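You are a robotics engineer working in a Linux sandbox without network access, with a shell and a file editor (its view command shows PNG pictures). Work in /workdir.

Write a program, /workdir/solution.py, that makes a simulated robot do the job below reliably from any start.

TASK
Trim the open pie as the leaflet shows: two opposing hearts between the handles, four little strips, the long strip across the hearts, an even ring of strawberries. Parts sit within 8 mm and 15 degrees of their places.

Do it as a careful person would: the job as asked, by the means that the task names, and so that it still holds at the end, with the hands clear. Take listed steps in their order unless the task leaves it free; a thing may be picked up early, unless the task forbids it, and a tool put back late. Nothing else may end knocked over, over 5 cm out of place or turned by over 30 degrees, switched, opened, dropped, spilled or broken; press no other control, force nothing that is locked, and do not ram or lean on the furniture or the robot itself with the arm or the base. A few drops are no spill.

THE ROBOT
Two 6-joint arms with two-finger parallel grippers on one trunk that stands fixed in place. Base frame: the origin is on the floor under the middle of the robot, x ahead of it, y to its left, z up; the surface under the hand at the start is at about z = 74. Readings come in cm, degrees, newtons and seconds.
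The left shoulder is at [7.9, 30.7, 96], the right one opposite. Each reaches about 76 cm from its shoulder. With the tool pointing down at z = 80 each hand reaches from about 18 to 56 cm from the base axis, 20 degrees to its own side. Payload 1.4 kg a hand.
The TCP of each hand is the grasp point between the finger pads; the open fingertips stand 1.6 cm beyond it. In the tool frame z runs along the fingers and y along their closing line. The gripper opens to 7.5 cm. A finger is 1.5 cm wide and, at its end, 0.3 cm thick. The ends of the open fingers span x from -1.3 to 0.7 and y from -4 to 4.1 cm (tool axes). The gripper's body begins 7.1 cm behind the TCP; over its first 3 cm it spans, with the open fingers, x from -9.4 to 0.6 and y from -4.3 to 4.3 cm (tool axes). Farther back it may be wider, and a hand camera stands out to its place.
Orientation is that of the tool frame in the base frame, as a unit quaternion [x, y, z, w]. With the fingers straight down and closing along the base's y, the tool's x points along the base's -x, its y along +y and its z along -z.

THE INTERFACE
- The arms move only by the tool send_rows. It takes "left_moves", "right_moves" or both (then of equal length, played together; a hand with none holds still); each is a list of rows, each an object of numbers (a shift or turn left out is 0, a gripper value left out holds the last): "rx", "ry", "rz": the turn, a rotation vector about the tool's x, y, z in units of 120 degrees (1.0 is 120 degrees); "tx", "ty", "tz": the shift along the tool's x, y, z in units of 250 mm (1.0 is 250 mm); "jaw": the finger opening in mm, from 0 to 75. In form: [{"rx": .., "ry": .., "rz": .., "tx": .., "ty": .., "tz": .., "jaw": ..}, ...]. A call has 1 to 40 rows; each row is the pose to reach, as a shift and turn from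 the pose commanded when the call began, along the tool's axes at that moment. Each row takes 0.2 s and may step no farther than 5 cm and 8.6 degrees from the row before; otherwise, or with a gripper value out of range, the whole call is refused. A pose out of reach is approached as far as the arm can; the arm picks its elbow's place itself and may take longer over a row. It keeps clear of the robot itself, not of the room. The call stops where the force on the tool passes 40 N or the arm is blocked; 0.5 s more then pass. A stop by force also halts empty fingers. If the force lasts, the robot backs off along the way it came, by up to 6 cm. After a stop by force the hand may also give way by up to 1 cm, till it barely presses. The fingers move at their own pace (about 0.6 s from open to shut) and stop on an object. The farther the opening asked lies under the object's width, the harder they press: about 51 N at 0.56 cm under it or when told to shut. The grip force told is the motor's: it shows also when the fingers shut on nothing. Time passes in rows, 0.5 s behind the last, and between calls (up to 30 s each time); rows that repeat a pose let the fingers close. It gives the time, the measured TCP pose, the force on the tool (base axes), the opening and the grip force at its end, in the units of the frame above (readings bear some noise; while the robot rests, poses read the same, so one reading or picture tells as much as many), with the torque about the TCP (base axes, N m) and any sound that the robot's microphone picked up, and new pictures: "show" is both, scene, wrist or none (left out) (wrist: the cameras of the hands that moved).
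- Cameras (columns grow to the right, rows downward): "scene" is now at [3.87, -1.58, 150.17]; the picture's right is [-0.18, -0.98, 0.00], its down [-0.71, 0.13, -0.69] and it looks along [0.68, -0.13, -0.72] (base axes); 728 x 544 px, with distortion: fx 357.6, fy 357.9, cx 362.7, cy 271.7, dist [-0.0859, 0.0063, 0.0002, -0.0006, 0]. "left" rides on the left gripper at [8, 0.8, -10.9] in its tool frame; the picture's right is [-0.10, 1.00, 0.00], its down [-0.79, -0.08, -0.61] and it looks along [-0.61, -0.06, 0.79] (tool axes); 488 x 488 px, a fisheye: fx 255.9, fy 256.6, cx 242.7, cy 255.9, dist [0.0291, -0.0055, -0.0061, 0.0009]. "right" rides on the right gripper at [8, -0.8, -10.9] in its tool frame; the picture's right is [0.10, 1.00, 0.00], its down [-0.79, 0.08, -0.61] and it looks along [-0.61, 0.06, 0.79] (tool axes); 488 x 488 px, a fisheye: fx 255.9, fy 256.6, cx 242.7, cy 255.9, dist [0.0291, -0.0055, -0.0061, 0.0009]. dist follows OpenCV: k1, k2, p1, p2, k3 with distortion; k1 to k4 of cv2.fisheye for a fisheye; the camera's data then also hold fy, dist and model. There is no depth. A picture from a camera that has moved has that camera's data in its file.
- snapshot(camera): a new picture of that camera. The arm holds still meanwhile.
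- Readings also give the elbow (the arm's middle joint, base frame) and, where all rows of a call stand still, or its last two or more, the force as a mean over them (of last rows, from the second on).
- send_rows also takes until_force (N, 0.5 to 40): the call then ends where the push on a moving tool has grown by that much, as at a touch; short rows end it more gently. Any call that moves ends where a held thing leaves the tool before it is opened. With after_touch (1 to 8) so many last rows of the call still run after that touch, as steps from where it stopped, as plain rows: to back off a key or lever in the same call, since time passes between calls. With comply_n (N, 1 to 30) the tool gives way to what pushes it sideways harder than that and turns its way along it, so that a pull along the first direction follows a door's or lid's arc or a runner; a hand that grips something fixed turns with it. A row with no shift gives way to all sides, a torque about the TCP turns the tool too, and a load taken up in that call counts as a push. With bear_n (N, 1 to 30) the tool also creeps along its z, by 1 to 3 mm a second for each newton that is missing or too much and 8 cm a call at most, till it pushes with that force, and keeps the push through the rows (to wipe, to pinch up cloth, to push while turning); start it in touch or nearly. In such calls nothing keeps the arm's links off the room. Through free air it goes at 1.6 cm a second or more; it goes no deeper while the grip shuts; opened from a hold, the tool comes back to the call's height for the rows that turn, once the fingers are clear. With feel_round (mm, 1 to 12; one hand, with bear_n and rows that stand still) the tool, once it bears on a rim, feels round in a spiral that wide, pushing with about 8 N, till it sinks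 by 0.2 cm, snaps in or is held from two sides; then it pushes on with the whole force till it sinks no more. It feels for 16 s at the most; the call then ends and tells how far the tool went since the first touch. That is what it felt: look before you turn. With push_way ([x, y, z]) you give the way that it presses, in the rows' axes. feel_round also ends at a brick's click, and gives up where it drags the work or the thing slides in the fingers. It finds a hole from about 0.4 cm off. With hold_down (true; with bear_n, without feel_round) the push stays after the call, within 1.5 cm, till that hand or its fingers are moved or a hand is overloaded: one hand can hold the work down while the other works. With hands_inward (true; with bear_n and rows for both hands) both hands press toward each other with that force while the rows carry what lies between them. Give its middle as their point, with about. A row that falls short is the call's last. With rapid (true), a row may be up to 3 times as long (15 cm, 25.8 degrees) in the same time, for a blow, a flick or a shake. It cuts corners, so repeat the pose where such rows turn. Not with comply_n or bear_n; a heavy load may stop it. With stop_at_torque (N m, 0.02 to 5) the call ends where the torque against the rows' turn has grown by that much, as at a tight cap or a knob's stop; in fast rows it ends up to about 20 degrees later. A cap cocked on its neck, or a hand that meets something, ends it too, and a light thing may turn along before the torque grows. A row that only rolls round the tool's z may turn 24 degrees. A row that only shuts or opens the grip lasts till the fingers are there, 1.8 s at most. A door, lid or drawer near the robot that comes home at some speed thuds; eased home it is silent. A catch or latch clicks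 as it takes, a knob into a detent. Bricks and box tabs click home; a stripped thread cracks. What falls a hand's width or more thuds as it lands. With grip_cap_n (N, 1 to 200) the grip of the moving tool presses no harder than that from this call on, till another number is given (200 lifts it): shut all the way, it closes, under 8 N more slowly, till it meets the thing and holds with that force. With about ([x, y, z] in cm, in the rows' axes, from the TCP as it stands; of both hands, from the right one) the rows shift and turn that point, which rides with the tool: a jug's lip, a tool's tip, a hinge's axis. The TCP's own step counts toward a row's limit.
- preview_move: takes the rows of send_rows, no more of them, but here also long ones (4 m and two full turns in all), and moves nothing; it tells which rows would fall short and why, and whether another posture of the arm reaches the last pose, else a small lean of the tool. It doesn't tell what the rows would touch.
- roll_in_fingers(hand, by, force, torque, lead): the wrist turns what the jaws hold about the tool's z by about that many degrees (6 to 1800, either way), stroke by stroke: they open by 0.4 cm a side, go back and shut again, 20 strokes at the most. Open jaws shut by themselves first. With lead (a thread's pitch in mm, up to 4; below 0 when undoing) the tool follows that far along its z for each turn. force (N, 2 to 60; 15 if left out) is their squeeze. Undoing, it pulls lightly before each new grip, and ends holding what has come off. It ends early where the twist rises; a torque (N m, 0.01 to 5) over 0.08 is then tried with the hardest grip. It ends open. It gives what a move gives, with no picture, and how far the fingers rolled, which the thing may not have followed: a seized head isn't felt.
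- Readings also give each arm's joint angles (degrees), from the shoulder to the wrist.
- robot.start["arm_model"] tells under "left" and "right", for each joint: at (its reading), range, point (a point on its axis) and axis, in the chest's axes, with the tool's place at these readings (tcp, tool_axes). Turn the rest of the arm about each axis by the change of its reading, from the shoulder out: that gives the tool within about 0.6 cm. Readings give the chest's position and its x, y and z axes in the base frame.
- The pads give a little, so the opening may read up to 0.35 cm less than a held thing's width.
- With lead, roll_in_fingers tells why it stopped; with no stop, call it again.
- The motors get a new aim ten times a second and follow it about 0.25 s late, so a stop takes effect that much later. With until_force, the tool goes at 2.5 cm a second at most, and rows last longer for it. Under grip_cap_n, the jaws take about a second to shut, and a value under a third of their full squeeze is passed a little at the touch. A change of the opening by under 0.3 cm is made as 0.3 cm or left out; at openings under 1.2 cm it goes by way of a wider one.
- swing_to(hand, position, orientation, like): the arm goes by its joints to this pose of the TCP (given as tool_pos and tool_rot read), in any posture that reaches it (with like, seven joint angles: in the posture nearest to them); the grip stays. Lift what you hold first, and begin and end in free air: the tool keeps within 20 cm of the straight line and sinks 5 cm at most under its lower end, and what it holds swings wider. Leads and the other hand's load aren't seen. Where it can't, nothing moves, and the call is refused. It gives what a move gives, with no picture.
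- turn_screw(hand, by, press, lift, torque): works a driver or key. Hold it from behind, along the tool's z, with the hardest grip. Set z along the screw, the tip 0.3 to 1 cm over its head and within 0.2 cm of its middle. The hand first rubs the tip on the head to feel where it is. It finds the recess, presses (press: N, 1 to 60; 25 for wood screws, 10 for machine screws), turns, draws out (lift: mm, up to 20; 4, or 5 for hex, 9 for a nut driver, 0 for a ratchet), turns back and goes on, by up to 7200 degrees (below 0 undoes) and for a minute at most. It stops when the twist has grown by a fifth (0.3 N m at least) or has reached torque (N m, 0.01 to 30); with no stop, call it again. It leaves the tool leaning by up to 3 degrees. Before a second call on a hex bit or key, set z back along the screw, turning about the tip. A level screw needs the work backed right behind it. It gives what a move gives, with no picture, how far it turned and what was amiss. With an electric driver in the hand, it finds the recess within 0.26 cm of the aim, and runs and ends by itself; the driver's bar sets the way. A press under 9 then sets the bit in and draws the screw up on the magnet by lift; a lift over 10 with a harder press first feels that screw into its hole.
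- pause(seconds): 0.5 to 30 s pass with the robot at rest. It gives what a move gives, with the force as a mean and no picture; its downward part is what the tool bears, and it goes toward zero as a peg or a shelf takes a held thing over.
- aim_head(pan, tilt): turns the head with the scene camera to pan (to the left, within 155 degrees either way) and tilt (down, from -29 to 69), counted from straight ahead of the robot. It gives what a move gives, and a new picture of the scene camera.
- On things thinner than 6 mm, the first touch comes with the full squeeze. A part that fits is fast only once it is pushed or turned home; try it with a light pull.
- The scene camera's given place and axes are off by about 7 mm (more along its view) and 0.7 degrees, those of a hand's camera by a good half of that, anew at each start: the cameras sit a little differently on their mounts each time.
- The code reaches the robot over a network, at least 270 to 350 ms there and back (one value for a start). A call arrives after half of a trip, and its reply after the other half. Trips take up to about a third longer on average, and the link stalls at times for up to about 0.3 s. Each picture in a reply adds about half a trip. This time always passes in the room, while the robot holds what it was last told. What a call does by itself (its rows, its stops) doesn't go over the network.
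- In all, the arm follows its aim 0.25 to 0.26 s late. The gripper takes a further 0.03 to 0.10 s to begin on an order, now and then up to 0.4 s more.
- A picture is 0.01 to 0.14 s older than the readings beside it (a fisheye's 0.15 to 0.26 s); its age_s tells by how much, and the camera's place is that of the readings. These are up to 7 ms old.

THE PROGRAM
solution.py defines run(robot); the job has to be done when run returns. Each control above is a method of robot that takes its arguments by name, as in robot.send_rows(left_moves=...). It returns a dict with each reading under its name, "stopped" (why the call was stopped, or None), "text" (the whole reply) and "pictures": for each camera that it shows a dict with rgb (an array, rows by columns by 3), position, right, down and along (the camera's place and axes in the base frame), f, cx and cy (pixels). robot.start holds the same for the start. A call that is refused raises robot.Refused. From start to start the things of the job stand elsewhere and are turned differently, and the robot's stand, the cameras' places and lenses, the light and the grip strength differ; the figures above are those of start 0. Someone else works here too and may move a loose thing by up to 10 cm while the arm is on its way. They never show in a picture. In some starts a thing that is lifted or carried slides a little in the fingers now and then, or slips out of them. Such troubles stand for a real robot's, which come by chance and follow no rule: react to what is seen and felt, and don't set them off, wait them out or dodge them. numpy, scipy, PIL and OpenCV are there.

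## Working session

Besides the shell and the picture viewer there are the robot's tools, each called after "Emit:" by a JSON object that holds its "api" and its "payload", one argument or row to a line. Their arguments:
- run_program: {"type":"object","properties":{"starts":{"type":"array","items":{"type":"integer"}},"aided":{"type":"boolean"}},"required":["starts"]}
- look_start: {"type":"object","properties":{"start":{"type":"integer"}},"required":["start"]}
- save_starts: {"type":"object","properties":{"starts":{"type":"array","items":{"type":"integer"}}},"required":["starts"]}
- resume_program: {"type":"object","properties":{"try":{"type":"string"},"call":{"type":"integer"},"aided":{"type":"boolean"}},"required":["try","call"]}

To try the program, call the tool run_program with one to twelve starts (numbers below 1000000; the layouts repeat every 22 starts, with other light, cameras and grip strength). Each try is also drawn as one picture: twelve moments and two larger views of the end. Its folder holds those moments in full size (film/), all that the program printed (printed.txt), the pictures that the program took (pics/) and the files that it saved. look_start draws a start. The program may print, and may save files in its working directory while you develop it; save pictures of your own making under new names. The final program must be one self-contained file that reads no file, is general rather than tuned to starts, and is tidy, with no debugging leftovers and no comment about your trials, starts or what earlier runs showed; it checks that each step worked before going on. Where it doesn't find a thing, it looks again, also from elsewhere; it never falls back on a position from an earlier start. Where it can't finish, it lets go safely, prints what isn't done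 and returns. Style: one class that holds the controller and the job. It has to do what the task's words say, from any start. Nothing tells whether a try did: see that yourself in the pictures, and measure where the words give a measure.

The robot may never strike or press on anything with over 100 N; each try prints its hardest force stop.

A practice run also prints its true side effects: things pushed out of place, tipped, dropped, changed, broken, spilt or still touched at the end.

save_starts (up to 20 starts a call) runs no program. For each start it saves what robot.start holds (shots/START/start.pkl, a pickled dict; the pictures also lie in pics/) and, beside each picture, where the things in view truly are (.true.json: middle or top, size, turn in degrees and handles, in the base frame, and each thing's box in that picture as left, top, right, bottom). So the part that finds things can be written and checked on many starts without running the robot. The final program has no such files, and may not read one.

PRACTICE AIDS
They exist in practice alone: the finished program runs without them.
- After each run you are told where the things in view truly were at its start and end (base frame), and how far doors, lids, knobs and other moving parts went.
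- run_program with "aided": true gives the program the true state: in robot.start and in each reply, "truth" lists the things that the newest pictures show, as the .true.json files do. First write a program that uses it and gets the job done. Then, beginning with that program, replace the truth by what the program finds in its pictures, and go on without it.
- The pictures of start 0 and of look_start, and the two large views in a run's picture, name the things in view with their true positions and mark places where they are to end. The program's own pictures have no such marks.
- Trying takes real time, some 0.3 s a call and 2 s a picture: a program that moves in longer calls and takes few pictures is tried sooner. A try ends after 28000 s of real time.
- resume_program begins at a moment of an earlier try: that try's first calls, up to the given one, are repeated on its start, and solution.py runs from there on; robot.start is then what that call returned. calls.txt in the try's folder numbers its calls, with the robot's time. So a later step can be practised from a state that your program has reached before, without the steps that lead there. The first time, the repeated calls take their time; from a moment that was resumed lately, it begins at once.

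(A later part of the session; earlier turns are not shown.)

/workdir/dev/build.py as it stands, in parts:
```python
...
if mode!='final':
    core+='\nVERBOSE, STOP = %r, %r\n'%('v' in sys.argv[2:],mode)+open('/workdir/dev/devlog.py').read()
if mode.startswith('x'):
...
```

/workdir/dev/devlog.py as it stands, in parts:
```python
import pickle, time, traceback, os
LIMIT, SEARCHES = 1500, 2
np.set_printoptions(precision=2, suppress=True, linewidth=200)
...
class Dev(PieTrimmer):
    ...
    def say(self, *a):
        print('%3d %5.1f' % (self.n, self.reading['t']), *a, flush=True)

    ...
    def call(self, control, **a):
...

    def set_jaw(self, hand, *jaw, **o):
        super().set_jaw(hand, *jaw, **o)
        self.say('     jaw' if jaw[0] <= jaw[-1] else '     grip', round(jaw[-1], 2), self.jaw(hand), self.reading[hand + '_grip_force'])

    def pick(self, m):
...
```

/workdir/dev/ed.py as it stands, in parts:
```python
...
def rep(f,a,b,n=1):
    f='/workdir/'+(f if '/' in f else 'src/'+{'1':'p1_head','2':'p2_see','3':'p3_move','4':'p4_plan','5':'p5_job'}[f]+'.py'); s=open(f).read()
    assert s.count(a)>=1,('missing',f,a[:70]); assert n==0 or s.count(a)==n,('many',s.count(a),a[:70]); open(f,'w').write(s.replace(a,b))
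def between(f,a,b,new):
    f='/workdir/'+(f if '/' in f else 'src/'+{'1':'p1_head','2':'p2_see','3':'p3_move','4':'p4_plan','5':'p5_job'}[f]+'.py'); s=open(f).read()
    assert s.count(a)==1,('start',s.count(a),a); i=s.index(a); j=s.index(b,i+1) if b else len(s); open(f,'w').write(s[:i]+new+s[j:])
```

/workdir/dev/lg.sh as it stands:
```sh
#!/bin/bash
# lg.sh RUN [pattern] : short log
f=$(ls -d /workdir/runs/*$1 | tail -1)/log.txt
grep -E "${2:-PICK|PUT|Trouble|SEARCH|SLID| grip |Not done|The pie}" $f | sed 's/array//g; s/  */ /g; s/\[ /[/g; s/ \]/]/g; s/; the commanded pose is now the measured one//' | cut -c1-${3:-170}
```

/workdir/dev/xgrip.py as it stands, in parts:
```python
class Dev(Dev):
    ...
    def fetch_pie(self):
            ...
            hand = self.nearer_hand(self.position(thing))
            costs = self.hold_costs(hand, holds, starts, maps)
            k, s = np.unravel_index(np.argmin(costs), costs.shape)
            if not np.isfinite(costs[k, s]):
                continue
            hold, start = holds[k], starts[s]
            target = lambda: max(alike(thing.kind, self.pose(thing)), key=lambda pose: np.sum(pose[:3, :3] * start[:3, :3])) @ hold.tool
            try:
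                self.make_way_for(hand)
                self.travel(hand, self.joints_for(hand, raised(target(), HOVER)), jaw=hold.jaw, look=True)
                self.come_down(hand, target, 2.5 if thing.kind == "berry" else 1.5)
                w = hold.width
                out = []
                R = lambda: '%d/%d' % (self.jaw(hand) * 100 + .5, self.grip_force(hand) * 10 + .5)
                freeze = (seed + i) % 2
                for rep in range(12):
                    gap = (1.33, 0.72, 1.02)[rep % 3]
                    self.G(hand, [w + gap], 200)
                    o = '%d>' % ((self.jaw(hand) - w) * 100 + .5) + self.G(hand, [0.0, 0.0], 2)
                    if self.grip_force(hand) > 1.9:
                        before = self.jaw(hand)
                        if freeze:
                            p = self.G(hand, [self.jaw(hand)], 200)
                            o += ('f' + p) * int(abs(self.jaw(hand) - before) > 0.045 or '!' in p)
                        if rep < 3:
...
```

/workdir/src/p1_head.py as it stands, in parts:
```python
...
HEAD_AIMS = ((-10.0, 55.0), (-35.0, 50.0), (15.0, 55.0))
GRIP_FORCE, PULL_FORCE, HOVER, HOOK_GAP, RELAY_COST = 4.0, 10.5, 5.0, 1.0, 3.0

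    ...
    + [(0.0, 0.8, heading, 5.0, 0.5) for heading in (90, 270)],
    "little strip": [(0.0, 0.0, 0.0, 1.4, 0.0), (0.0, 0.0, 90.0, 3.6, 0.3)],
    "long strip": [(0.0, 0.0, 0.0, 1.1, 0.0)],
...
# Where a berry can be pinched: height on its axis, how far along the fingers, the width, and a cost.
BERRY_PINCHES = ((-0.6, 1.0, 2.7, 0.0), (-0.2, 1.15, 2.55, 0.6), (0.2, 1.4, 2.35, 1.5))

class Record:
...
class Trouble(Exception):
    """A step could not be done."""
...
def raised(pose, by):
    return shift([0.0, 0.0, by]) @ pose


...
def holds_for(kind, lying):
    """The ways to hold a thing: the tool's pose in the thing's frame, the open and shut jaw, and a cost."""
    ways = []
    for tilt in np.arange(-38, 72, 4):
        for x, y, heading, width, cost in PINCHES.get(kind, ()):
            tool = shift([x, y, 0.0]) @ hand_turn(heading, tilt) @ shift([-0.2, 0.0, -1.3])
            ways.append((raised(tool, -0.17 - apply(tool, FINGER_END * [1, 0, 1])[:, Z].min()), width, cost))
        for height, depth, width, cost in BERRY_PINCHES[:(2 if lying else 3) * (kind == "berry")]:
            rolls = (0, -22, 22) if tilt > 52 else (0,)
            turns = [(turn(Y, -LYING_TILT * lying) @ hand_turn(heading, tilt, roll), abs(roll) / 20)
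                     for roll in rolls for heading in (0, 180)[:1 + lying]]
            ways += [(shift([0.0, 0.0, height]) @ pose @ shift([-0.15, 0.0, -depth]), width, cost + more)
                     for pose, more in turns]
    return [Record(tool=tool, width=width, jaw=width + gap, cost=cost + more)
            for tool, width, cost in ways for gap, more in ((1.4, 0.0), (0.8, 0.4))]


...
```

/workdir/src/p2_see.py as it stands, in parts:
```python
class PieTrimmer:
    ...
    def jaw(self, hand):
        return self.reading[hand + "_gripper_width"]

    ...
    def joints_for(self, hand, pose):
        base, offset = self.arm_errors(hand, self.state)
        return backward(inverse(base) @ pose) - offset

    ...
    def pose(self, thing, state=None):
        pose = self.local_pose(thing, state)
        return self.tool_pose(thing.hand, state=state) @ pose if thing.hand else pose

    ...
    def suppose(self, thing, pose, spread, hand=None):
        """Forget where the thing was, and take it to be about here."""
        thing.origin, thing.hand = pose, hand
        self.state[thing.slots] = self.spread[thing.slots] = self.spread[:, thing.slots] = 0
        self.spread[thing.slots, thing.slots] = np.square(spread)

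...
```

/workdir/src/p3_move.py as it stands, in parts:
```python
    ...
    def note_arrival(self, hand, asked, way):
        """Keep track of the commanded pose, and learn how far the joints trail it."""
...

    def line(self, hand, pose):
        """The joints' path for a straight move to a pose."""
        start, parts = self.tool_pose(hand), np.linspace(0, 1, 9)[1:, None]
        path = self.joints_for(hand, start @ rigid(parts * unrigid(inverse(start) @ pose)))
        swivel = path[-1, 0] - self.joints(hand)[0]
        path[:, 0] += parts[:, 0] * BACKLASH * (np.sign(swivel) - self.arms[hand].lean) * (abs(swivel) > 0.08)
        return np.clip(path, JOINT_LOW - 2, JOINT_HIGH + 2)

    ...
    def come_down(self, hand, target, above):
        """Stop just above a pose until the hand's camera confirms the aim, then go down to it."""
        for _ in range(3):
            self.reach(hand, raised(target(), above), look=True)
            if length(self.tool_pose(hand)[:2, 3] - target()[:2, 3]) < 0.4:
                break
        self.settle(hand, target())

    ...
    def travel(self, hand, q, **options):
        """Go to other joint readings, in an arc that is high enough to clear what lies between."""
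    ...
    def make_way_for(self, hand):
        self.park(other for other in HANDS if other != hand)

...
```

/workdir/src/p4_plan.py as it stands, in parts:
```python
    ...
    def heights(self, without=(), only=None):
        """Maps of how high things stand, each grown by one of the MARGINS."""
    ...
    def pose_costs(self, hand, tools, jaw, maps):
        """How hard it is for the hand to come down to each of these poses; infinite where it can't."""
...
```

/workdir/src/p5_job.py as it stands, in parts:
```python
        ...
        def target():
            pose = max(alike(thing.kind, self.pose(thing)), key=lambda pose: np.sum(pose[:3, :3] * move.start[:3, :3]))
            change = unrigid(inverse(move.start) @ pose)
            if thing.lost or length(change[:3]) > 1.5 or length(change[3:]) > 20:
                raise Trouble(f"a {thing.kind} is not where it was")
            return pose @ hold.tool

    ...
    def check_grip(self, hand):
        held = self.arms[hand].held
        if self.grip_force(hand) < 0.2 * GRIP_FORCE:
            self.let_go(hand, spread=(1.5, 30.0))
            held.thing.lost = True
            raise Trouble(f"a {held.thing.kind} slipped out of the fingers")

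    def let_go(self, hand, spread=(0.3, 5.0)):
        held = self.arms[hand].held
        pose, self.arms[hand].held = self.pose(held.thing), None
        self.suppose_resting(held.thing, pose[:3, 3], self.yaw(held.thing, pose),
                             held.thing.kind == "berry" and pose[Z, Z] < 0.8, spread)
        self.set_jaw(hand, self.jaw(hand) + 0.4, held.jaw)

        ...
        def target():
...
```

Emit:
{"api": "run_program", "payload": {
  "starts": [0,1,2,3,4,6,7,9]
}}

```text
start 0: the program ran to its end; ended at 585 s after 315 calls; force stops 0; side effects: tart band broken; tart berry4 broken; picture: runs/022_start0/film.png
truly, at the start (base frame, cm): thick pastry heart middle [54.6, 26.0, 75.2], turned 99.0 degrees; thick pastry heart middle [51.4, 17.1, 75.2], turned -90.0 degrees; little pastry strip middle [44.4, 29.2, 75.2], turned -12.0 degrees; little pastry strip middle [43.7, 24.5, 75.2], turned -4.0 degrees; little pastry strip middle [42.0, 20.9, 75.2], turned -34.0 degrees; little pastry strip middle [42.4, 15.2, 75.2], turned -4.0 degrees; long pastry strip middle [45.2, 9.7, 75.2], turned -6.0 degrees; hulled strawberry middle [68.6, -54.0, 75.7], turned 51.0 degrees; hulled strawberry middle [37.2, -33.3, 75.7], turned -60.0 degrees; hulled strawberry middle [72.6, -48.3, 75.7], turned 127.0 degrees; hulled strawberry middle [49.0, -51.1, 76.5], turned 86.0 degrees; hulled strawberry middle [28.8, -32.9, 75.7], turned -19.0 degrees; hulled strawberry middle [48.7, -64.0, 75.7], turned 172.0 degrees; hulled strawberry middle [54.9, -43.3, 76.5], turned 178.0 degrees; hulled strawberry middle [71.7, -61.1, 75.7], turned 73.0 degrees; hulled strawberry middle [35.6, -21.1, 75.7], turned -87.0 degrees
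truly, at the end (base frame, cm): thick pastry heart middle [54.3, 25.5, 75.2], turned 99.0 degrees; thick pastry heart middle [51.1, 16.7, 75.2], turned -90.0 degrees; little pastry strip middle [44.1, 28.8, 75.2], turned -12.0 degrees; little pastry strip middle [43.4, 24.0, 75.2], turned -4.0 degrees; little pastry strip middle [41.7, 20.4, 75.2], turned -33.0 degrees; little pastry strip middle [41.8, 14.7, 75.2], turned -4.0 degrees; long pastry strip middle [44.9, 9.2, 75.2], turned -6.0 degrees; hulled strawberry middle [68.6, -54.0, 75.7], turned 51.0 degrees; hulled strawberry middle [37.2, -33.0, 75.7], turned -61.0 degrees; hulled strawberry middle [72.6, -48.3, 75.7], turned 127.0 degrees; hulled strawberry middle [49.0, -51.1, 76.5], turned 86.0 degrees; hulled strawberry middle [28.8, -32.7, 75.7], turned -15.0 degrees; hulled strawberry middle [48.7, -64.0, 75.7], turned 172.0 degrees; hulled strawberry middle [54.9, -43.3, 76.5], turned 178.0 degrees; hulled strawberry middle [71.7, -61.1, 75.7], turned 73.0 degrees; hulled strawberry middle [35.6, -20.9, 75.7], turned -89.0 degrees

start 1: the program ran to its end; ended at 614 s after 320 calls; force stops 0; side effects: tart band broken; picture: runs/022_start1/film.png
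truly, at the start (base frame, cm): thick pastry heart middle [54.3, 27.8, 75.2], turned -75.0 degrees; thick pastry heart middle [55.4, 21.5, 75.2], turned -158.0 degrees; little pastry strip middle [45.0, 24.9, 75.2], turned -137.0 degrees; little pastry strip middle [47.2, 22.3, 75.2], turned 27.0 degrees; little pastry strip middle [49.1, 18.0, 75.2], turned 19.0 degrees; little pastry strip middle [49.8, 13.9, 75.2], turned -122.0 degrees; long pastry strip middle [56.3, 10.5, 75.2], turned 25.0 degrees; hulled strawberry middle [48.8, -30.0, 75.2], turned 46.0 degrees; hulled strawberry middle [68.8, -54.7, 75.7], turned 19.0 degrees; hulled strawberry middle [36.8, -33.7, 75.7], turned -103.0 degrees; hulled strawberry middle [73.7, -33.9, 75.7], turned -175.0 degrees; hulled strawberry middle [42.0, -33.0, 75.7], turned -153.0 degrees; hulled strawberry middle [37.5, -26.4, 75.7], turned -39.0 degrees; hulled strawberry middle [51.6, -44.1, 76.5], turned 76.0 degrees; hulled strawberry middle [38.9, -47.5, 75.7], turned 132.0 degrees; hulled strawberry middle [69.2, -35.5, 75.2], turned -89.0 degrees
truly, at the end (base frame, cm): thick pastry heart middle [54.9, 27.2, 75.2], turned -72.0 degrees; thick pastry heart middle [56.2, 21.0, 75.2], turned -156.0 degrees; little pastry strip middle [45.7, 24.4, 75.2], turned -136.0 degrees; little pastry strip middle [48.0, 21.6, 75.2], turned 30.0 degrees; little pastry strip middle [50.0, 17.3, 75.2], turned 21.0 degrees; little pastry strip middle [50.1, 13.5, 75.2], turned -121.0 degrees; long pastry strip middle [57.7, 9.7, 75.2], turned 27.0 degrees; hulled strawberry middle [48.8, -30.0, 75.2], turned 46.0 degrees; hulled strawberry middle [68.8, -54.7, 75.7], turned 19.0 degrees; hulled strawberry middle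 [36.5, -33.2, 75.7], turned -105.0 degrees; hulled strawberry middle [73.7, -33.9, 75.7], turned -175.0 degrees; hulled strawberry middle [42.0, -33.1, 75.7], turned -157.0 degrees; hulled strawberry middle [37.4, -27.3, 75.7], turned -45.0 degrees; hulled strawberry middle [51.6, -44.1, 76.5], turned 76.0 degrees; hulled strawberry middle [38.9, -47.5, 75.7], turned 132.0 degrees; hulled strawberry middle [69.2, -35.5, 75.2], turned -89.0 degrees

start 2: the program ran to its end; ended at 577 s after 303 calls; force stops 0; side effects: tart band broken; tart berry3 broken; picture: runs/022_start2/film.png
truly, at the start (base frame, cm): thick pastry heart middle [54.9, 43.0, 75.2], turned -112.0 degrees; thick pastry heart middle [51.2, 35.6, 75.2], turned -98.0 degrees; little pastry strip middle [46.0, 48.5, 75.2], turned -20.0 degrees; little pastry strip middle [44.7, 44.0, 75.2], turned -12.0 degrees; little pastry strip middle [43.4, 39.4, 75.2], turned -20.0 degrees; little pastry strip middle [42.0, 34.9, 75.2], turned -12.0 degrees; long pastry strip middle [44.1, 29.1, 75.2], turned -14.0 degrees; hulled strawberry middle [70.2, -23.6, 75.7], turned 51.0 degrees; hulled strawberry middle [58.3, -16.9, 76.5], turned -105.0 degrees; hulled strawberry middle [44.3, -8.1, 75.7], turned 87.0 degrees; hulled strawberry middle [39.7, -28.5, 75.7], turned 177.0 degrees; hulled strawberry middle [72.0, -18.4, 75.7], turned -178.0 degrees; hulled strawberry middle [57.5, -47.7, 75.7], turned 7.0 degrees; hulled strawberry middle [43.3, -38.9, 75.7], turned -131.0 degrees; hulled strawberry middle [33.4, -22.1, 75.7], turned 68.0 degrees; hulled strawberry middle [50.3, -17.1, 76.5], turned 162.0 degrees
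truly, at the end (base frame, cm): thick pastry heart middle [55.1, 44.9, 75.2], turned -112.0 degrees; thick pastry heart middle [51.3, 37.5, 75.2], turned -99.0 degrees; little pastry strip middle [46.3, 50.5, 75.2], turned -21.0 degrees; little pastry strip middle [44.8, 45.8, 75.2], turned -12.0 degrees; little pastry strip middle [43.6, 41.4, 75.2], turned -21.0 degrees; little pastry strip middle [42.1, 37.0, 75.2], turned -13.0 degrees; long pastry strip middle [43.7, 27.7, 74.4], turned -16.0 degrees; hulled strawberry middle [70.2, -23.6, 75.7], turned 51.0 degrees; hulled strawberry middle [58.3, -16.9, 76.5], turned -105.0 degrees; hulled strawberry middle [44.3, -8.1, 75.7], turned 87.0 degrees; hulled strawberry middle [39.7, -28.0, 75.7], turned 174.0 degrees; hulled strawberry middle [72.0, -18.4, 75.7], turned -178.0 degrees; hulled strawberry middle [57.5, -47.7, 75.7], turned 7.0 degrees; hulled strawberry middle [43.1, -39.6, 75.7], turned -126.0 degrees; hulled strawberry middle [33.4, -22.1, 75.7], turned 67.0 degrees; hulled strawberry middle [50.3, -17.1, 76.5], turned 162.0 degrees

start 3: the program ran to its end; ended at 573 s after 297 calls; force stops 0; side effects: tart band broken; tart berry8 broken; picture: runs/022_start3/film.png
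truly, at the start (base frame, cm): thick pastry heart middle [57.8, 35.4, 75.2], turned -117.0 degrees; thick pastry heart middle [55.0, 27.5, 75.2], turned -101.0 degrees; little pastry strip middle [50.5, 40.6, 75.2], turned -23.0 degrees; little pastry strip middle [48.9, 36.2, 75.2], turned -15.0 degrees; little pastry strip middle [47.4, 31.7, 75.2], turned -23.0 degrees; little pastry strip middle [45.8, 27.3, 75.2], turned -15.0 degrees; long pastry strip middle [45.5, 20.7, 75.2], turned 133.0 degrees; hulled strawberry middle [52.1, -44.5, 76.5], turned -139.0 degrees; hulled strawberry middle [71.8, -39.6, 75.7], turned 129.0 degrees; hulled strawberry middle [64.5, -40.4, 76.5], turned -166.0 degrees; hulled strawberry middle [72.3, -29.7, 75.7], turned -141.0 degrees; hulled strawberry middle [28.1, -29.7, 75.7], turned -14.0 degrees; hulled strawberry middle [49.7, -51.3, 75.7], turned -38.0 degrees; hulled strawberry middle [38.8, -46.8, 75.7], turned -65.0 degrees; hulled strawberry middle [61.2, -33.6, 76.5], turned -80.0 degrees; hulled strawberry middle [35.5, -38.4, 75.7], turned -142.0 degrees
truly, at the end (base frame, cm): thick pastry heart middle [56.9, 34.7, 75.2], turned -119.0 degrees; thick pastry heart middle [53.9, 26.9, 75.2], turned -104.0 degrees; little pastry strip middle [49.8, 40.2, 75.2], turned -25.0 degrees; little pastry strip middle [47.7, 35.3, 75.2], turned -16.0 degrees; little pastry strip middle [46.4, 31.4, 75.2], turned -25.0 degrees; little pastry strip middle [44.7, 27.1, 75.2], turned -17.0 degrees; long pastry strip middle [44.8, 21.2, 75.2], turned 132.0 degrees; hulled strawberry middle [52.1, -44.5, 76.5], turned -139.0 degrees; hulled strawberry middle [71.8, -39.6, 75.7], turned 129.0 degrees; hulled strawberry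 middle [64.5, -40.4, 76.5], turned -166.0 degrees; hulled strawberry middle [72.3, -29.7, 75.7], turned -141.0 degrees; hulled strawberry middle [27.8, -30.4, 75.7], turned -14.0 degrees; hulled strawberry middle [49.7, -51.3, 75.7], turned -38.0 degrees; hulled strawberry middle [38.0, -53.6, 75.7], turned -71.0 degrees; hulled strawberry middle [61.2, -33.6, 76.5], turned -80.0 degrees; hulled strawberry middle [35.6, -38.2, 75.7], turned -146.0 degrees

start 4: the program ran to its end; ended at 588 s after 309 calls; force stops 0; side effects: tart berry6 broken; picture: runs/022_start4/film.png
truly, at the start (base frame, cm): thick pastry heart middle [63.2, 25.5, 75.2], turned -111.0 degrees; thick pastry heart middle [62.4, 15.6, 75.2], turned 71.0 degrees; little pastry strip middle [55.3, 29.9, 75.2], turned -17.0 degrees; little pastry strip middle [54.3, 25.3, 75.2], turned -9.0 degrees; little pastry strip middle [53.2, 20.7, 75.2], turned -17.0 degrees; little pastry strip middle [52.2, 16.1, 75.2], turned -9.0 degrees; long pastry strip middle [54.6, 10.5, 75.2], turned -11.0 degrees; hulled strawberry middle [51.2, -57.4, 76.5], turned 70.0 degrees; hulled strawberry middle [71.4, -38.2, 75.7], turned -154.0 degrees; hulled strawberry middle [43.8, -51.9, 75.2], turned -111.0 degrees; hulled strawberry middle [38.5, -65.3, 75.7], turned -141.0 degrees; hulled strawberry middle [58.8, -49.2, 76.5], turned -29.0 degrees; hulled strawberry middle [76.6, -40.5, 75.7], turned 167.0 degrees; hulled strawberry middle [43.9, -19.8, 75.7], turned 120.0 degrees; hulled strawberry middle [64.0, -64.2, 75.7], turned -142.0 degrees; hulled strawberry middle [36.9, -46.4, 75.7], turned 12.0 degrees
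truly, at the end (base frame, cm): thick pastry heart middle [64.0, 26.9, 75.2], turned -113.0 degrees; thick pastry heart middle [62.8, 17.0, 75.2], turned 69.0 degrees; little pastry strip middle [55.9, 30.7, 75.2], turned -17.0 degrees; little pastry strip middle [55.2, 27.3, 75.2], turned -11.0 degrees; little pastry strip middle [53.6, 21.7, 75.2], turned -19.0 degrees; little pastry strip middle [52.7, 18.2, 75.2], turned -11.0 degrees; long pastry strip middle [54.7, 12.4, 75.2], turned -14.0 degrees; hulled strawberry middle [51.2, -57.4, 76.5], turned 70.0 degrees; hulled strawberry middle [71.4, -38.2, 75.7], turned -154.0 degrees; hulled strawberry middle [43.8, -51.9, 75.2], turned -111.0 degrees; hulled strawberry middle [38.5, -65.3, 75.7], turned -141.0 degrees; hulled strawberry middle [58.8, -49.2, 76.5], turned -29.0 degrees; hulled strawberry middle [76.6, -40.5, 75.7], turned 167.0 degrees; hulled strawberry middle [43.6, -19.2, 75.7], turned 121.0 degrees; hulled strawberry middle [64.0, -64.2, 75.7], turned -142.0 degrees; hulled strawberry middle [36.6, -47.1, 75.7], turned 16.0 degrees

start 6: the program ran to its end; ended at 628 s after 318 calls; force stops 0; side effects: tart band broken; tart berry1 broken; picture: runs/022_start6/film.png
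truly, at the start (base frame, cm): thick pastry heart middle [57.4, 37.6, 75.2], turned -157.0 degrees; thick pastry heart middle [58.3, 28.4, 75.2], turned -87.0 degrees; little pastry strip middle [50.6, 39.9, 75.2], turned -9.0 degrees; little pastry strip middle [50.2, 35.2, 75.2], turned -1.0 degrees; little pastry strip middle [48.2, 32.1, 75.2], turned 0.0 degrees; little pastry strip middle [49.4, 25.9, 75.2], turned -1.0 degrees; long pastry strip middle [52.6, 20.6, 75.2], turned -3.0 degrees; hulled strawberry middle [53.9, -52.8, 75.7], turned 118.0 degrees; hulled strawberry middle [30.2, -37.5, 75.7], turned 61.0 degrees; hulled strawberry middle [32.5, -18.3, 75.7], turned -9.0 degrees; hulled strawberry middle [52.4, -42.4, 76.5], turned 147.0 degrees; hulled strawberry middle [76.8, -32.5, 75.7], turned -138.0 degrees; hulled strawberry middle [77.5, -26.8, 75.7], turned -138.0 degrees; hulled strawberry middle [65.1, -27.6, 76.5], turned -54.0 degrees; hulled strawberry middle [39.9, -19.5, 75.7], turned -160.0 degrees; hulled strawberry middle [71.1, -36.5, 75.7], turned 151.0 degrees
truly, at the end (base frame, cm): thick pastry heart middle [57.4, 37.1, 75.2], turned -157.0 degrees; thick pastry heart middle [58.2, 27.8, 75.2], turned -87.0 degrees; little pastry strip middle [50.3, 38.3, 75.2], turned -8.0 degrees; little pastry strip middle [50.2, 35.1, 75.2], turned -7.0 degrees; little pastry strip middle [48.1, 32.2, 75.2], turned 0.0 degrees; little pastry strip middle [49.4, 25.3, 75.2], turned 0.0 degrees; long pastry strip middle [52.5, 19.7, 75.2], turned -3.0 degrees; hulled strawberry middle [53.9, -52.8, 75.7], turned 118.0 degrees; hulled strawberry middle [30.1, -37.2, 75.7], turned 60.0 degrees; hulled strawberry middle [32.6, -18.0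, 75.7], turned -8.0 degrees; hulled strawberry middle [52.4, -42.4, 76.5], turned 147.0 degrees; hulled strawberry middle [76.8, -32.5, 75.7], turned -138.0 degrees; hulled strawberry middle [77.5, -26.8, 75.7], turned -138.0 degrees; hulled strawberry middle [65.1, -27.6, 76.5], turned -54.0 degrees; hulled strawberry middle [39.8, -19.4, 75.7], turned -156.0 degrees; hulled strawberry middle [71.1, -36.5, 75.7], turned 151.0 degrees

start 7: the program ran to its end; ended at 581 s after 297 calls; force stops 0; side effects: tart band broken; tart berry2 broken; picture: runs/022_start7/film.png
truly, at the start (base frame, cm): thick pastry heart middle [57.1, 29.7, 75.2], turned -47.0 degrees; thick pastry heart middle [54.3, 22.6, 75.2], turned -88.0 degrees; little pastry strip middle [46.9, 34.4, 75.2], turned -10.0 degrees; little pastry strip middle [46.4, 29.7, 75.2], turned -2.0 degrees; little pastry strip middle [44.6, 25.4, 75.2], turned 141.0 degrees; little pastry strip middle [45.3, 20.4, 75.2], turned -2.0 degrees; long pastry strip middle [48.4, 15.0, 75.2], turned -4.0 degrees; hulled strawberry middle [67.3, -51.7, 75.7], turned 14.0 degrees; hulled strawberry middle [77.7, -37.9, 75.7], turned -135.0 degrees; hulled strawberry middle [32.0, -52.6, 75.7], turned 6.0 degrees; hulled strawberry middle [74.4, -29.2, 75.7], turned 15.0 degrees; hulled strawberry middle [41.2, -51.6, 75.7], turned -8.0 degrees; hulled strawberry middle [57.6, -61.3, 75.7], turned -56.0 degrees; hulled strawberry middle [58.5, -30.0, 76.5], turned 92.0 degrees; hulled strawberry middle [49.4, -49.9, 76.5], turned 47.0 degrees; hulled strawberry middle [54.1, -35.7, 76.5], turned -156.0 degrees
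truly, at the end (base frame, cm): thick pastry heart middle [56.4, 27.5, 75.2], turned -46.0 degrees; thick pastry heart middle [53.8, 20.4, 75.2], turned -87.0 degrees; little pastry strip middle [46.4, 33.3, 75.2], turned -9.0 degrees; little pastry strip middle [45.6, 26.0, 75.2], turned -1.0 degrees; little pastry strip middle [44.0, 22.7, 75.2], turned 143.0 degrees; little pastry strip middle [44.9, 17.8, 75.2], turned 0.0 degrees; long pastry strip middle [48.1, 13.9, 75.2], turned -3.0 degrees; hulled strawberry middle [67.3, -51.7, 75.7], turned 14.0 degrees; hulled strawberry middle [77.7, -37.9, 75.7], turned -135.0 degrees; hulled strawberry middle [31.5, -52.8, 75.7], turned 1.0 degrees; hulled strawberry middle [74.4, -29.2, 75.7], turned 15.0 degrees; hulled strawberry middle [41.3, -51.6, 75.7], turned -15.0 degrees; hulled strawberry middle [57.8, -61.5, 75.7], turned -54.0 degrees; hulled strawberry middle [58.5, -30.0, 76.5], turned 92.0 degrees; hulled strawberry middle [49.4, -49.9, 76.5], turned 47.0 degrees; hulled strawberry middle [54.1, -35.7, 76.5], turned -156.0 degrees

start 9: the program ran to its end; ended at 595 s after 321 calls; force stops 0; side effects: tart band broken; picture: runs/022_start9/film.png
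truly, at the start (base frame, cm): thick pastry heart middle [62.0, 24.7, 75.2], turned -44.0 degrees; thick pastry heart middle [60.8, 15.6, 75.2], turned -79.0 degrees; little pastry strip middle [51.5, 25.9, 75.2], turned -1.0 degrees; little pastry strip middle [51.8, 21.3, 75.2], turned 7.0 degrees; little pastry strip middle [52.1, 16.6, 75.2], turned -1.0 degrees; little pastry strip middle [52.4, 11.9, 75.2], turned 7.0 degrees; long pastry strip middle [56.3, 7.1, 75.2], turned 5.0 degrees; hulled strawberry middle [51.6, -46.4, 76.5], turned -52.0 degrees; hulled strawberry middle [40.9, -40.5, 75.7], turned -170.0 degrees; hulled strawberry middle [38.1, -20.7, 75.7], turned 27.0 degrees; hulled strawberry middle [71.2, -55.3, 75.7], turned 48.0 degrees; hulled strawberry middle [79.3, -40.0, 75.7], turned -17.0 degrees; hulled strawberry middle [40.9, -29.6, 75.7], turned -18.0 degrees; hulled strawberry middle [61.3, -56.4, 76.5], turned -58.0 degrees; hulled strawberry middle [37.6, -58.4, 75.7], turned -76.0 degrees; hulled strawberry middle [43.5, -51.6, 75.2], turned -84.0 degrees
truly, at the end (base frame, cm): thick pastry heart middle [61.7, 23.3, 75.2], turned -43.0 degrees; thick pastry heart middle [60.7, 14.2, 75.2], turned -77.0 degrees; little pastry strip middle [51.2, 24.3, 75.2], turned 1.0 degrees; little pastry strip middle [51.0, 20.8, 75.2], turned 19.0 degrees; little pastry strip middle [51.9, 16.9, 75.2], turned 0.0 degrees; little pastry strip middle [55.1, 8.9, 75.2], turned 0.0 degrees; long pastry strip middle [56.1, 6.0, 75.2], turned 7.0 degrees; hulled strawberry middle [51.6, -46.4, 76.5], turned -52.0 degrees; hulled strawberry middle [41.0, -40.4, 75.7], turned -174.0 degrees; hulled strawberry middle [37.8, -20.1, 75.7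], turned 31.0 degrees; hulled strawberry middle [71.2, -55.3, 75.7], turned 48.0 degrees; hulled strawberry middle [79.3, -40.0, 75.7], turned -17.0 degrees; hulled strawberry middle [40.9, -29.1, 75.7], turned -14.0 degrees; hulled strawberry middle [61.3, -56.4, 76.5], turned -58.0 degrees; hulled strawberry middle [37.6, -58.4, 75.7], turned -76.0 degrees; hulled strawberry middle [43.5, -51.6, 75.2], turned -84.0 degrees
```

```bash
cd /workdir; for s in 0 1 2 3 4 6 7 9; do grep -h GRIP runs/022_start$s/log.txt | sed "s/.*GRIP/s$s/"; done | sort -k2,3 | cut -c1-200
```

```text
s0 1.1 f0 142>92/58 74>37/267~51/57 101>37/206 128>41/169 70>41/164 101>44/60 135>31/509~44/61 74>44/59 104>44/60 135>48/50 77>31/510~44/54 104>44/59
s1 1.1 f1 138>91/52 68>91/52 100>32/271f38/481 138>32/213f38/81~38/80 68>42/61 107>35/84f42/63~42/63 132>28/510f42/61~42/56 72>42/54f49/23~49/26 96>32/204f38/75~38/81 132>42/63 75>32/227f38/77~38/81 1
s2 1.1 f1 140>91/54 70>91/46 101>94/46 132>96/40 75>96/30 106>98/25 128>38/222f43/63~43/73 72>31/67f43/60~43/69 101>43/66f48/21 135>43/59f29/518~48/36 77>43/58 104>43/61f48/27~48/23
s3 1.1 f1 140>90/59 69>91/53 101>38/305f30/572~30/568 130>43/64f48/21~30/534 76>43/67 108>45/56 133>30/572f40/114~40/110 69>35/194f43/70~43/72 101>30/571f40/112~40/110 128>35/190f43/68~43/74 72>43/69~
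s4 1.1 f1 140>91/49 70>91/48 101>91/45 130>91/51 70>91/51 101>91/47 130>91/45 70>91/46 101>91/49 132>91/45 72>96/29 106>98/23
s6 1.1 f1 140>60/63~62/0 72>42/61f47/34~47/32 98>44/64f49/5~49/35 129>36/210f44/65~44/67 75>44/66f49/1~31/501 98>34/226f44/72~44/80 134>42/66f47/35~47/32 67>42/57f47/19~47/49 106>42/63f49/13~47/34 137
s7 1.1 f1 141>92/53 70>92/53 101>92/50 132>95/48 73>95/36 106>97/31 136>99/30 68>48/247f57/77~57/72 108>44/54f31/447~51/27 130>35/198f44/64~44/66 73>31/501f44/66~44/74 101>44/57f51/15
s9 1.1 f1 141>90/57 70>90/59 101>93/59 132>93/55 73>93/49 104>93/43 135>96/40 76>96/39 107>99/27 129>90/69 70>43/324f53/71~53/76 104>50/61f34/385~59/0
s0 1.4 f0 129>126/37 74>129/22 98>126/32 135>133/21 71>133/26 101>129/24 135>133/16 74>133/23 101>129/32 129>129/27 67>126/26 105>133/12
s1 1.4 f0 140>126/24 77>123/38 102>126/27 136>129/26 70>126/26 105>129/17 129>119/50 70>123/27 105>129/19 136>126/32 73>123/39 102>126/24
s2 1.4 f0 138>122/26 74>127/19 107>130/23 129>120/39 69>125/26 102>127/17 136>132/17 71>125/27 105>130/13 129>125/28 74>130/25 100>125/27
s3 1.4 f0 142>126/29 76>130/25 100>126/38 137>131/10 71>128/23 97>126/18 135>131/17 71>130/30 98>126/28 137>136/16 76>131/18 102>130/20
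s4 1.4 f0 138>125/21 74>127/16 98>125/26 134>127/23 69>122/28 102>127/20 136>132/22 71>125/29 105>127/20 129>125/28 74>127/22 98>122/29
s6 1.4 f0 141>135/20~135/13 73>122/50 102>122/48 133>127/30 76>130/21 99>127/32 138>130/19 71>127/25 107>130/24 130>125/27 76>130/24 99>125/32
s7 1.4 f0 139>132/19 73>128/22 106>130/15 128>125/33 73>128/20 98>123/31 133>128/21 67>123/35 102>128/26 137>130/19 69>125/28 104>130/22
s9 1.4 f0 136>130/20 68>127/35 105>130/22 130>121/56 71>127/35 105>130/22 130>127/34 74>130/25 99>127/33 136>130/17 71>127/31 105>130/20
s0 1.4 f1 135>126/37 74>133/20 101>129/29 135>133/19 71>126/28 108>133/23 132>133/17 71>126/31 108>133/23 132>129/32 67>126/34 105>129/25
s1 1.4 f1 136>123/41 73>123/41 102>126/28 136>123/36 73>126/23 108>129/18 129>126/23 77>129/21 102>126/25 136>129/21 70>119/50 98>123/28
s2 1.4 f1 134>130/26 71>125/24 105>130/25 129>125/25 74>130/23 100>125/18 136>132/17 74>127/19 98>125/29 136>130/21 69>125/26 105>132/20
s3 1.4 f1 129>125/27 73>126/16 106>130/10 129>125/32 74>130/16 100>126/21 137>133/18 73>128/22 98>125/23 134>130/20 70>125/29 103>122/39
s4 1.4 f1 134>120/37 71>125/24 105>130/19 129>125/28 74>127/19 107>130/12 129>125/26 76>127/13 98>122/26 134>127/20 76>122/23 102>127/23
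s6 1.4 f1 136>130/24 71>125/33 107>130/20 130>125/28 76>130/24 99>125/31 136>130/23 68>125/35 104>130/21 128>125/33 76>130/28 99>125/36
s7 1.4 f1 128>123/29 76>121/37 102>128/23 137>132/14 71>125/24 104>130/18 131>125/30 76>130/22 100>125/21 135>130/19 69>125/32 104>130/28~130/13
s9 1.4 f1 130>121/52 71>127/30 105>130/23 130>127/37 77>130/21 99>127/31 136>130/23 68>127/29 105>130/23 127>124/33 74>127/18 96>124/42
s0 2.7 f0 131>252/60 73>255/54 104>255/54 135>255/50 73>255/50 104>255/47 135>258/28 70>252/59 104>255/57 135>262/20 70>252/56 101>252/55
s1 2.7 f0 129>269/30 66>262/53 101>262/54 129>262/56 69>262/55 101>262/52 129>259/60 69>259/56 97>259/61 125>259/153 66>259/55 97>255/58
s1 2.7 f0 139>262/30 73>255/58 97>255/53 136>262/29 73>259/42 101>255/60 136>262/28 73>255/56 97>259/53 139>262/26 73>255/58 108>255/54
s2 2.7 f0 138>259/62 68>271/15 102>262/53 131>259/56 71>259/50 100>259/57 128>259/54 68>259/56 97>259/54 128>259/53 66>259/56 97>259/51
s2 2.7 f0 140>259/58 71>271/16 102>245/183~250/65 128>250/62 71>250/59 100>252/57 131>252/57 71>252/53 102>252/54 131>252/57 71>250/58 100>257/33
s3 2.7 f0 136>258/58 68>270/14 101>259/57 130>274/15 71>261/48 100>259/48 127>258/61 66>258/54 96>256/61 135>259/39 69>258/50 96>256/49
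s3 2.7 f0 140>258/51 68>251/48 101>256/28 135>253/44 69>254/39 103>256/30 133>256/36 72>258/31 95>251/55 128>253/43 71>256/33 103>258/31
s4 2.7 f0 128>247/54 76>252/30 100>254/21 133>254/18 73>257/17 107>240/113 126>247/13 66>250/11 97>223/94~230/54 131>230/45 68>230/48 97>228/54
s4 2.7 f0 140>259/48 68>245/43~250/57 97>254/33 133>259/17 66>252/37 102>257/24 133>259/15 66>252/29 102>254/22 133>257/20 76>257/14 95>252/33
s6 2.7 f0 133>250/90~237/61 76>250/20 99>244/20 136>239/58 68>250/24 99>252/18 130>250/9 71>247/30 104>237/56 136>250/10 71>231/58 102>234/57
s6 2.7 f0 141>257/32 68>247/53 107>229/171~234/57 133>226/113 68>221/111 102>229/27 128>226/42 76>224/48 102>229/35 128>221/49 71>221/52 99>226/33
s7 2.7 f0 135>257/52 69>271/10 102>260/47 128>260/49 69>260/51 100>260/51 128>260/49 69>271/14 102>260/41 130>260/54 69>260/47 97>260/50
s7 2.7 f0 139>260/44 69>240/22 104>242/45 130>238/42 69>227/30 97>229/52 126>216/17 71>224/39 104>229/28 126>222/45 71>227/31 106>229/23
s9 2.7 f0 139>260/47 68>260/50 99>257/46 139>257/51 68>257/49 96>257/53 136>264/31 71>257/46 96>257/57 136>260/39 68>257/46 96>257/54
s9 2.7 f0 139>260/53 68>273/11 102>251/103 133>260/35 68>257/40 96>254/48 133>260/30 68>257/43 105>254/49 133>257/30 68>254/43 105>257/21
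s0 2.7 f1 131>272/11 73>252/157 101>252/49 131>252/48 70>255/35 104>252/35 131>252/33 70>252/49 101>255/28 135>252/39 73>258/26 97>255/26
s0 2.7 f1 141>258/36 67>248/92f231/127~231/126 101>248/29 138>252/19 70>235/105 104>235/52 131>231/61 70>231/62 101>228/56 135>235/40 73>231/35 101>231/48
s1 2.7 f1 136>259/58 69>273/9 101>259/59 133>262/43 69>259/43 97>259/51 136>262/32 69>259/45 97>255/59 136>255/57 66>255/60 104>259/34
s2 2.7 f1 136>259/56 68>271/15 102>242/163~245/0 133>218/27~216/14 73>204/53 102>204/60 131>204/59 71>204/58 100>204/65 131>202/68 71>202/65 100>202/65
s3 2.7 f1 136>258/57 68>270/14 100>250/114f221/369~253/1 133>203/113~203/1 74>187/16 96>182/35 133>187/18 68>182/34 101>176/214f181/1 133>170/47 69>166/67 100>166/39
s4 2.7 f1 133>254/61 73>254/63 104>262/35 128>257/45 76>262/26 100>257/37 136>259/29 68>257/41 95>254/59 133>257/41 66>254/52 102>259/33
s6 2.7 f1 136>257/54 76>257/54 97>270/16 130>250/95 68>247/54 97>247/51 138>252/28 73>250/36 99>247/44 128>247/50 68>247/55 107>252/30
s7 2.7 f1 128>249/94 71>257/25 104>257/13 126>251/31 71>253/22 102>255/22 133>253/21 71>255/19 104>255/8 135>257/14 71>253/19 104>255/16
s9 2.7 f1 136>257/57 68>257/55 96>257/51 136>257/53 68>257/53 105>264/30 130>260/42 68>257/50 96>257/45 136>264/31 71>260/38 99>257/47
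```

```bash
cd /workdir; cat dev/ed.py; cat > tmp/e.py <<'EOF'
import sys; sys.path.insert(0,'dev')
from ed import *
between('3','    def set_jaw(self','    def line(self','''    def set_jaw(self, hand, opening, cap=200.0, rows=2):
        moves = {hand + "_moves": [{"jaw": 10.0 * min(opening, 7.5)}] * rows}
        self.call("send_rows", **moves, grip_cap_n=cap, show="none")
        self.note_arrival(hand, self.arms[hand].command, np.zeros(6))

    def grip_force(self, hand):
        return self.reading[hand + "_grip_force"]

    def pinch(self, hand, width, gap):
        """Take hold of a soft thing without denting it, then fix the opening so that the grip can't tighten.

        The fingers shut in steps of 0.3 cm, so the opening that they start from decides how hard they end.
        """
        for less in (0.0, 0.14, 0.07):
            if less:
                self.set_jaw(hand, width + gap + 0.3 - less)
            self.set_jaw(hand, 0.0, cap=3.2 if width > 3 else 2.0)
            if self.grip_force(hand) > 5.5:
                self.call("pause", seconds=0.5)
            if self.jaw(hand) < 0.5 * width:
                break
            if self.grip_force(hand) > 1.9:
                self.set_jaw(hand, self.jaw(hand), rows=1)
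                return True
        return False

    def pinch_thin(self, hand, width):
        """The force cap would crush a thin thing, so the fingers make one short step from just beside it."""
        for less in (0.0, 0.1, 0.2):
            if less:
                self.set_jaw(hand, width + NARROW_GAP + 0.2)
            self.set_jaw(hand, width + 0.31 - less)
            self.set_jaw(hand, self.jaw(hand) - 0.41, rows=1)
            self.call("pause", seconds=0.7)
            if self.grip_force(hand) > 1.1:
                return True
        return False

''')
rep('1','GRIP_FORCE, PULL_FORCE, HOVER, HOOK_GAP, RELAY_COST = 4.0, 10.5, 5.0, 1.0, 3.0','PULL_FORCE, HOVER, HOOK_GAP, RELAY_COST = 10.5, 5.0, 1.0, 3.0\nWIDE_GAP, NARROW_GAP = 1.29, 0.68  # how much wider than a thing the fingers open')
rep('1','(0.0, 0.0, 90.0, 3.6, 0.3)]','(0.0, 0.0, 90.0, 3.6, 1.0)]')
rep('1','((-0.6, 1.0, 2.7, 0.0), (-0.2, 1.15, 2.55, 0.6), (0.2, 1.4, 2.35, 1.5))','((-0.6, 1.0, 2.79, 0.0), (-0.2, 1.15, 2.7, 0.6), (0.2, 1.4, 2.5, 1.5))')
rep('1','''    return [Record(tool=tool, width=width, jaw=width + gap, cost=cost + more)
            for tool, width, cost in ways for gap, more in ((1.4, 0.0), (0.8, 0.4))]''','''    return [Record(tool=tool, width=width, jaw=width + NARROW_GAP, cost=cost) for tool, width, cost in ways]''')
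rep('5','''        self.make_way_for(hand)
        self.travel(hand, self.joints_for(hand, raised(target(), HOVER)), jaw=hold.jaw, look=True)
        if not np.isfinite(self.pose_costs(hand, target()[None], hold.jaw - 0.3, self.heights([thing]))[0]):
            raise Trouble(f"there is no room to take a {thing.kind} this way")
        self.come_down(hand, target, 2.5 if thing.kind == "berry" else 1.5)
        if not self.pinch(hand, thing.kind, hold.width):
            self.suppose(thing, self.pose(thing), [0.5, 0.5, 0.05, 0.3, 0.3, 10.0])
            self.set_jaw(hand, hold.jaw)
''','''        def cost(gap):
            return self.pose_costs(hand, target()[None], hold.width + gap, self.heights([thing]))[0]

        self.make_way_for(hand)
        gap = WIDE_GAP if cost(WIDE_GAP) < cost(NARROW_GAP) + 0.5 else NARROW_GAP
        self.travel(hand, self.joints_for(hand, raised(target(), HOVER)), jaw=hold.width + gap, look=True)
        if not np.isfinite(cost(gap - 0.3)):
            raise Trouble(f"there is no room to take a {thing.kind} this way")
        self.come_down(hand, target, 2.5 if thing.kind == "berry" else 1.5)
        if not (self.pinch(hand, hold.width, gap) if hold.width > 1.2 else self.pinch_thin(hand, hold.width)):
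            self.suppose(thing, self.pose(thing), [0.5, 0.5, 0.05, 0.3, 0.3, 10.0])
            self.set_jaw(hand, hold.width + gap)
''')
rep('5','< 0.2 * GRIP_FORCE','< 0.55')
rep('5','self.set_jaw(hand, self.jaw(hand) + 0.4, held.jaw)','self.set_jaw(hand, held.jaw)')
rep('dev/devlog.py','''    def set_jaw(self, hand, *jaw, **o):
        super().set_jaw(hand, *jaw, **o)
        self.say('     jaw' if jaw[0] <= jaw[-1] else '     grip', round(jaw[-1], 2), self.jaw(hand), self.reading[hand + '_grip_force'])
''','''    def set_jaw(self, hand, jaw, **o):
        b = self.jaw(hand)
        super().set_jaw(hand, jaw, **o)
        self.grips = getattr(self, 'grips', []) + ['%d>%d/%d' % (b * 100 + .5, self.jaw(hand) * 100 + .5, self.grip_force(hand) * 10 + .5)]

    def pinch(self, *a):
        self.grips = []
        ok = super().pinch(*a)
        self.say('     grip', ok, *self.grips)
        return ok

    def pinch_thin(self, hand, *a):
        self.grips = []
        ok = super().pinch_thin(hand, *a)
        self.say('     grip', ok, *self.grips, self.jaw(hand), self.grip_force(hand))
        return ok
''')
rep('dev/devlog.py','LIMIT, SEARCHES = 1500, 2','LIMIT, SEARCHES = 2200, 3')
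EOF
python tmp/e.py; for s in 1 3 5; do dev/lg.sh 017_start$s "PICK|PUT|Trouble|SEARCH|SLID|Not done" 150 | tail -14; echo; done
```

```text
import sys
def rep(f,a,b,n=1):
    f='/workdir/'+(f if '/' in f else 'src/'+{'1':'p1_head','2':'p2_see','3':'p3_move','4':'p4_plan','5':'p5_job'}[f]+'.py'); s=open(f).read()
    assert s.count(a)>=1,('missing',f,a[:70]); assert n==0 or s.count(a)==n,('many',s.count(a),a[:70]); open(f,'w').write(s.replace(a,b))
def between(f,a,b,new):
    f='/workdir/'+(f if '/' in f else 'src/'+{'1':'p1_head','2':'p2_see','3':'p3_move','4':'p4_plan','5':'p5_job'}[f]+'.py'); s=open(f).read()
    assert s.count(a)==1,('start',s.count(a),a); i=s.index(a); j=s.index(b,i+1) if b else len(s); open(f,'w').write(s[:i]+new+s[j:])
318 845.5 PUT berry7 seen [47.25 -23.55 80.01] yaw -81 off [0.14 -0.05 0.01] miss 13 0.14 0 true [47.3, -23.2, 80.0] yaw 81.0 tilt 0
318 845.5 PICK berry11 right cost 1.9 at [36.67 -34.04 75.62] to [43.57 -6.76 80.] tilt 6/6 w 2.7 jaw 4.1 q [-18. 28. 115. 37. -5. 102.]
336 894.4 PUT berry11 UNSEEN [44.02 -6.75 80.] yaw 114 off [0.45 0.01 0.] miss 7 0.45 0 true [43.8, -6.4, 80.0] yaw 131.0 tilt 0
336 894.4 PICK berry8 right cost 3.9 at [41.93 -33.24 75.7] to [41.68 -24.66 80.] tilt 21/22 w 2.7 jaw 4.1 q [-21. 48. 84. 57. -19. 69.]
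351 937.3 PUT berry8 UNSEEN [41.79 -24.78 80.] yaw -96 off [0.11 -0.12 0.] miss 12 0.16 0 true [41.7, -24.3, 80.0] yaw -161.0 tilt 0
351 937.3 PICK berry14 right cost 7.9 at [52.14 -13.33 79.5] lying to [34.5 1.5 75.21] tilt 6/6 w 2.7 jaw 4.1 q [21. 64. 33. 78. -1. -7.]
368 985.3 PUT berry14 seen [34.7 1.19 75.7] yaw -0 off [0.2 -0.31 0.49] true [43.8, -6.4, 80.0] yaw 131.0 tilt 0
368 985.3 PICK berry14 right cost 2.0 at [34.7 1.19 75.7] to [51.43 -13.85 80.] tilt 14/14 w 2.55 jaw 3.9 q [48. 44. 79. 47. -10. -41.]
384 1024.6 PUT berry14 UNSEEN [51.43 -13.92 80.] yaw 84 off [-0. -0.07 0.] miss 15 0.06 0 true [50.7, -19.1, 80.0] yaw -91.0 tilt 0
384 1024.6 PICK berry13 left cost 2.9 at [48.11 -8.17 79.51] lying to [31. 1.5 75.95] tilt 54/32 w 2.7 jaw 4.1 q [-33. 50. 72. 15. 39. 33.]
Trouble: a berry is not where it was
388 1044.1 SEARCH little strip
388 1044.1 SEARCH little strip
388 1044.1 SEARCH little strip

115 317.5 PUT heart0 seen [31.06 8.4 74.39] yaw 163 off [0.06 -0.1 -0.01] true [30.4, 8.8, 74.4] yaw 166.0 tilt 0
115 317.5 PICK heart0 right cost 2.5 at [31.06 8.4 74.39] to [43.75 -9.03 78.7] tilt 2/2 w 4.23 jaw 5.6 q [62. 57. 57. 64. -6. -59.]
Trouble: the fingers did not get a heart properly
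128 354.4 SEARCH heart
131 370.9 PICK heart0 right cost 3.4 at [30.66 8.14 74.39] to [43.79 -9.03 78.7] tilt 2/2 w 4.23 jaw 5.6 q [62. 55. 60. 62. -6. -57.]
Trouble: the fingers did not get a heart properly
143 404.8 PICK heart0 right cost 4.4 at [30.66 8.14 74.39] to [43.79 -9.03 78.7] tilt 2/2 w 4.23 jaw 5.6 q [62. 55. 60. 62. -6. -57.]
Trouble: the fingers did not get a heart properly
151 421.8 PICK heart0 right cost 5.4 at [30.66 8.14 74.39] to [43.79 -9.03 78.7] tilt 2/2 w 4.23 jaw 5.6 q [62. 55. 60. 63. -6. -57.]
Trouble: a heart is not where it was
154 432.6 SEARCH heart
171 499.5 PICK heart0 right cost 6.4 at [30.39 7.75 74.39] to [43.78 -9.13 78.7] tilt 2/2 w 4.23 jaw 5.6 q [62. 55. 62. 62. -6. -58.]
Trouble: a heart is not where it was
179 530.8 SEARCH heart

126 383.0 PICK little_strip4 right cost 3.2 at [38.31 3.31 75.17] to [61.2 -32.21 78.7] tilt 31/30 w 3.6 jaw 5.0 q [42. 42. 88. 27. -15. -31.]
137 415.9 PUT little_strip4 seen [61.02 -32.13 78.71] yaw -119 off [-0.18 0.07 0.01] miss 2 0.21 0 true [60.6, -32.7, 78.7] yaw -119.0 tilt 0
137 415.9 PICK little_strip3 right cost 1.2 at [39.13 8. 75.19] to [51.51 -26.64 78.7] tilt 14/14 w 1.4 jaw 2.8 q [48. 62. 45. 66. 13. 52.]
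Trouble: the fingers did not get a little strip properly
146 439.9 PICK little_strip2 right cost 1.9 at [39.93 12.7 75.21] to [51.52 -26.64 78.7] tilt 22/22 w 3.6 jaw 5.0 q [50. 63. 44. 55. -7. -25.]
161 481.0 PUT little_strip2 seen [51.62 -26.63 78.72] yaw -119 off [0.1 0.01 0.02] miss 5 0.11 0 true [51.3, -27.2, 78.7] yaw -119.0 tilt 0
161 481.0 PICK little_strip3 right cost 2.4 at [39.14 8.17 75.2] to [51.48 -32.16 78.7] tilt 14/14 w 1.4 jaw 2.8 q [49. 63. 43. 68. 14. 53.]
179 528.6 PUT little_strip3 seen [52.25 -31.91 78.69] yaw -61 off [0.77 0.25 -0.01] miss 3 0.84 1 true [51.9, -32.5, 78.7] yaw -60.0 tilt 0
179 528.6 PICK little_strip3 right cost 3.2 at [52.25 -31.91 78.69] to [51.45 -32.16 78.7] tilt 10/10 w 1.4 jaw 2.2 q [-4. 54. 53. 71. 10. 56.]
Trouble: the fingers did not get a little strip properly
190 552.5 PICK little_strip3 right cost 3.4 at [51.97 -32.01 78.69] to [51.45 -32.16 78.7] tilt 9/10 w 1.4 jaw 2.8 q [-4. 54. 53. 71. 10. 54.]
Trouble: a little strip is not where it was
195 566.0 SEARCH long strip
195 566.0 SEARCH long strip
```

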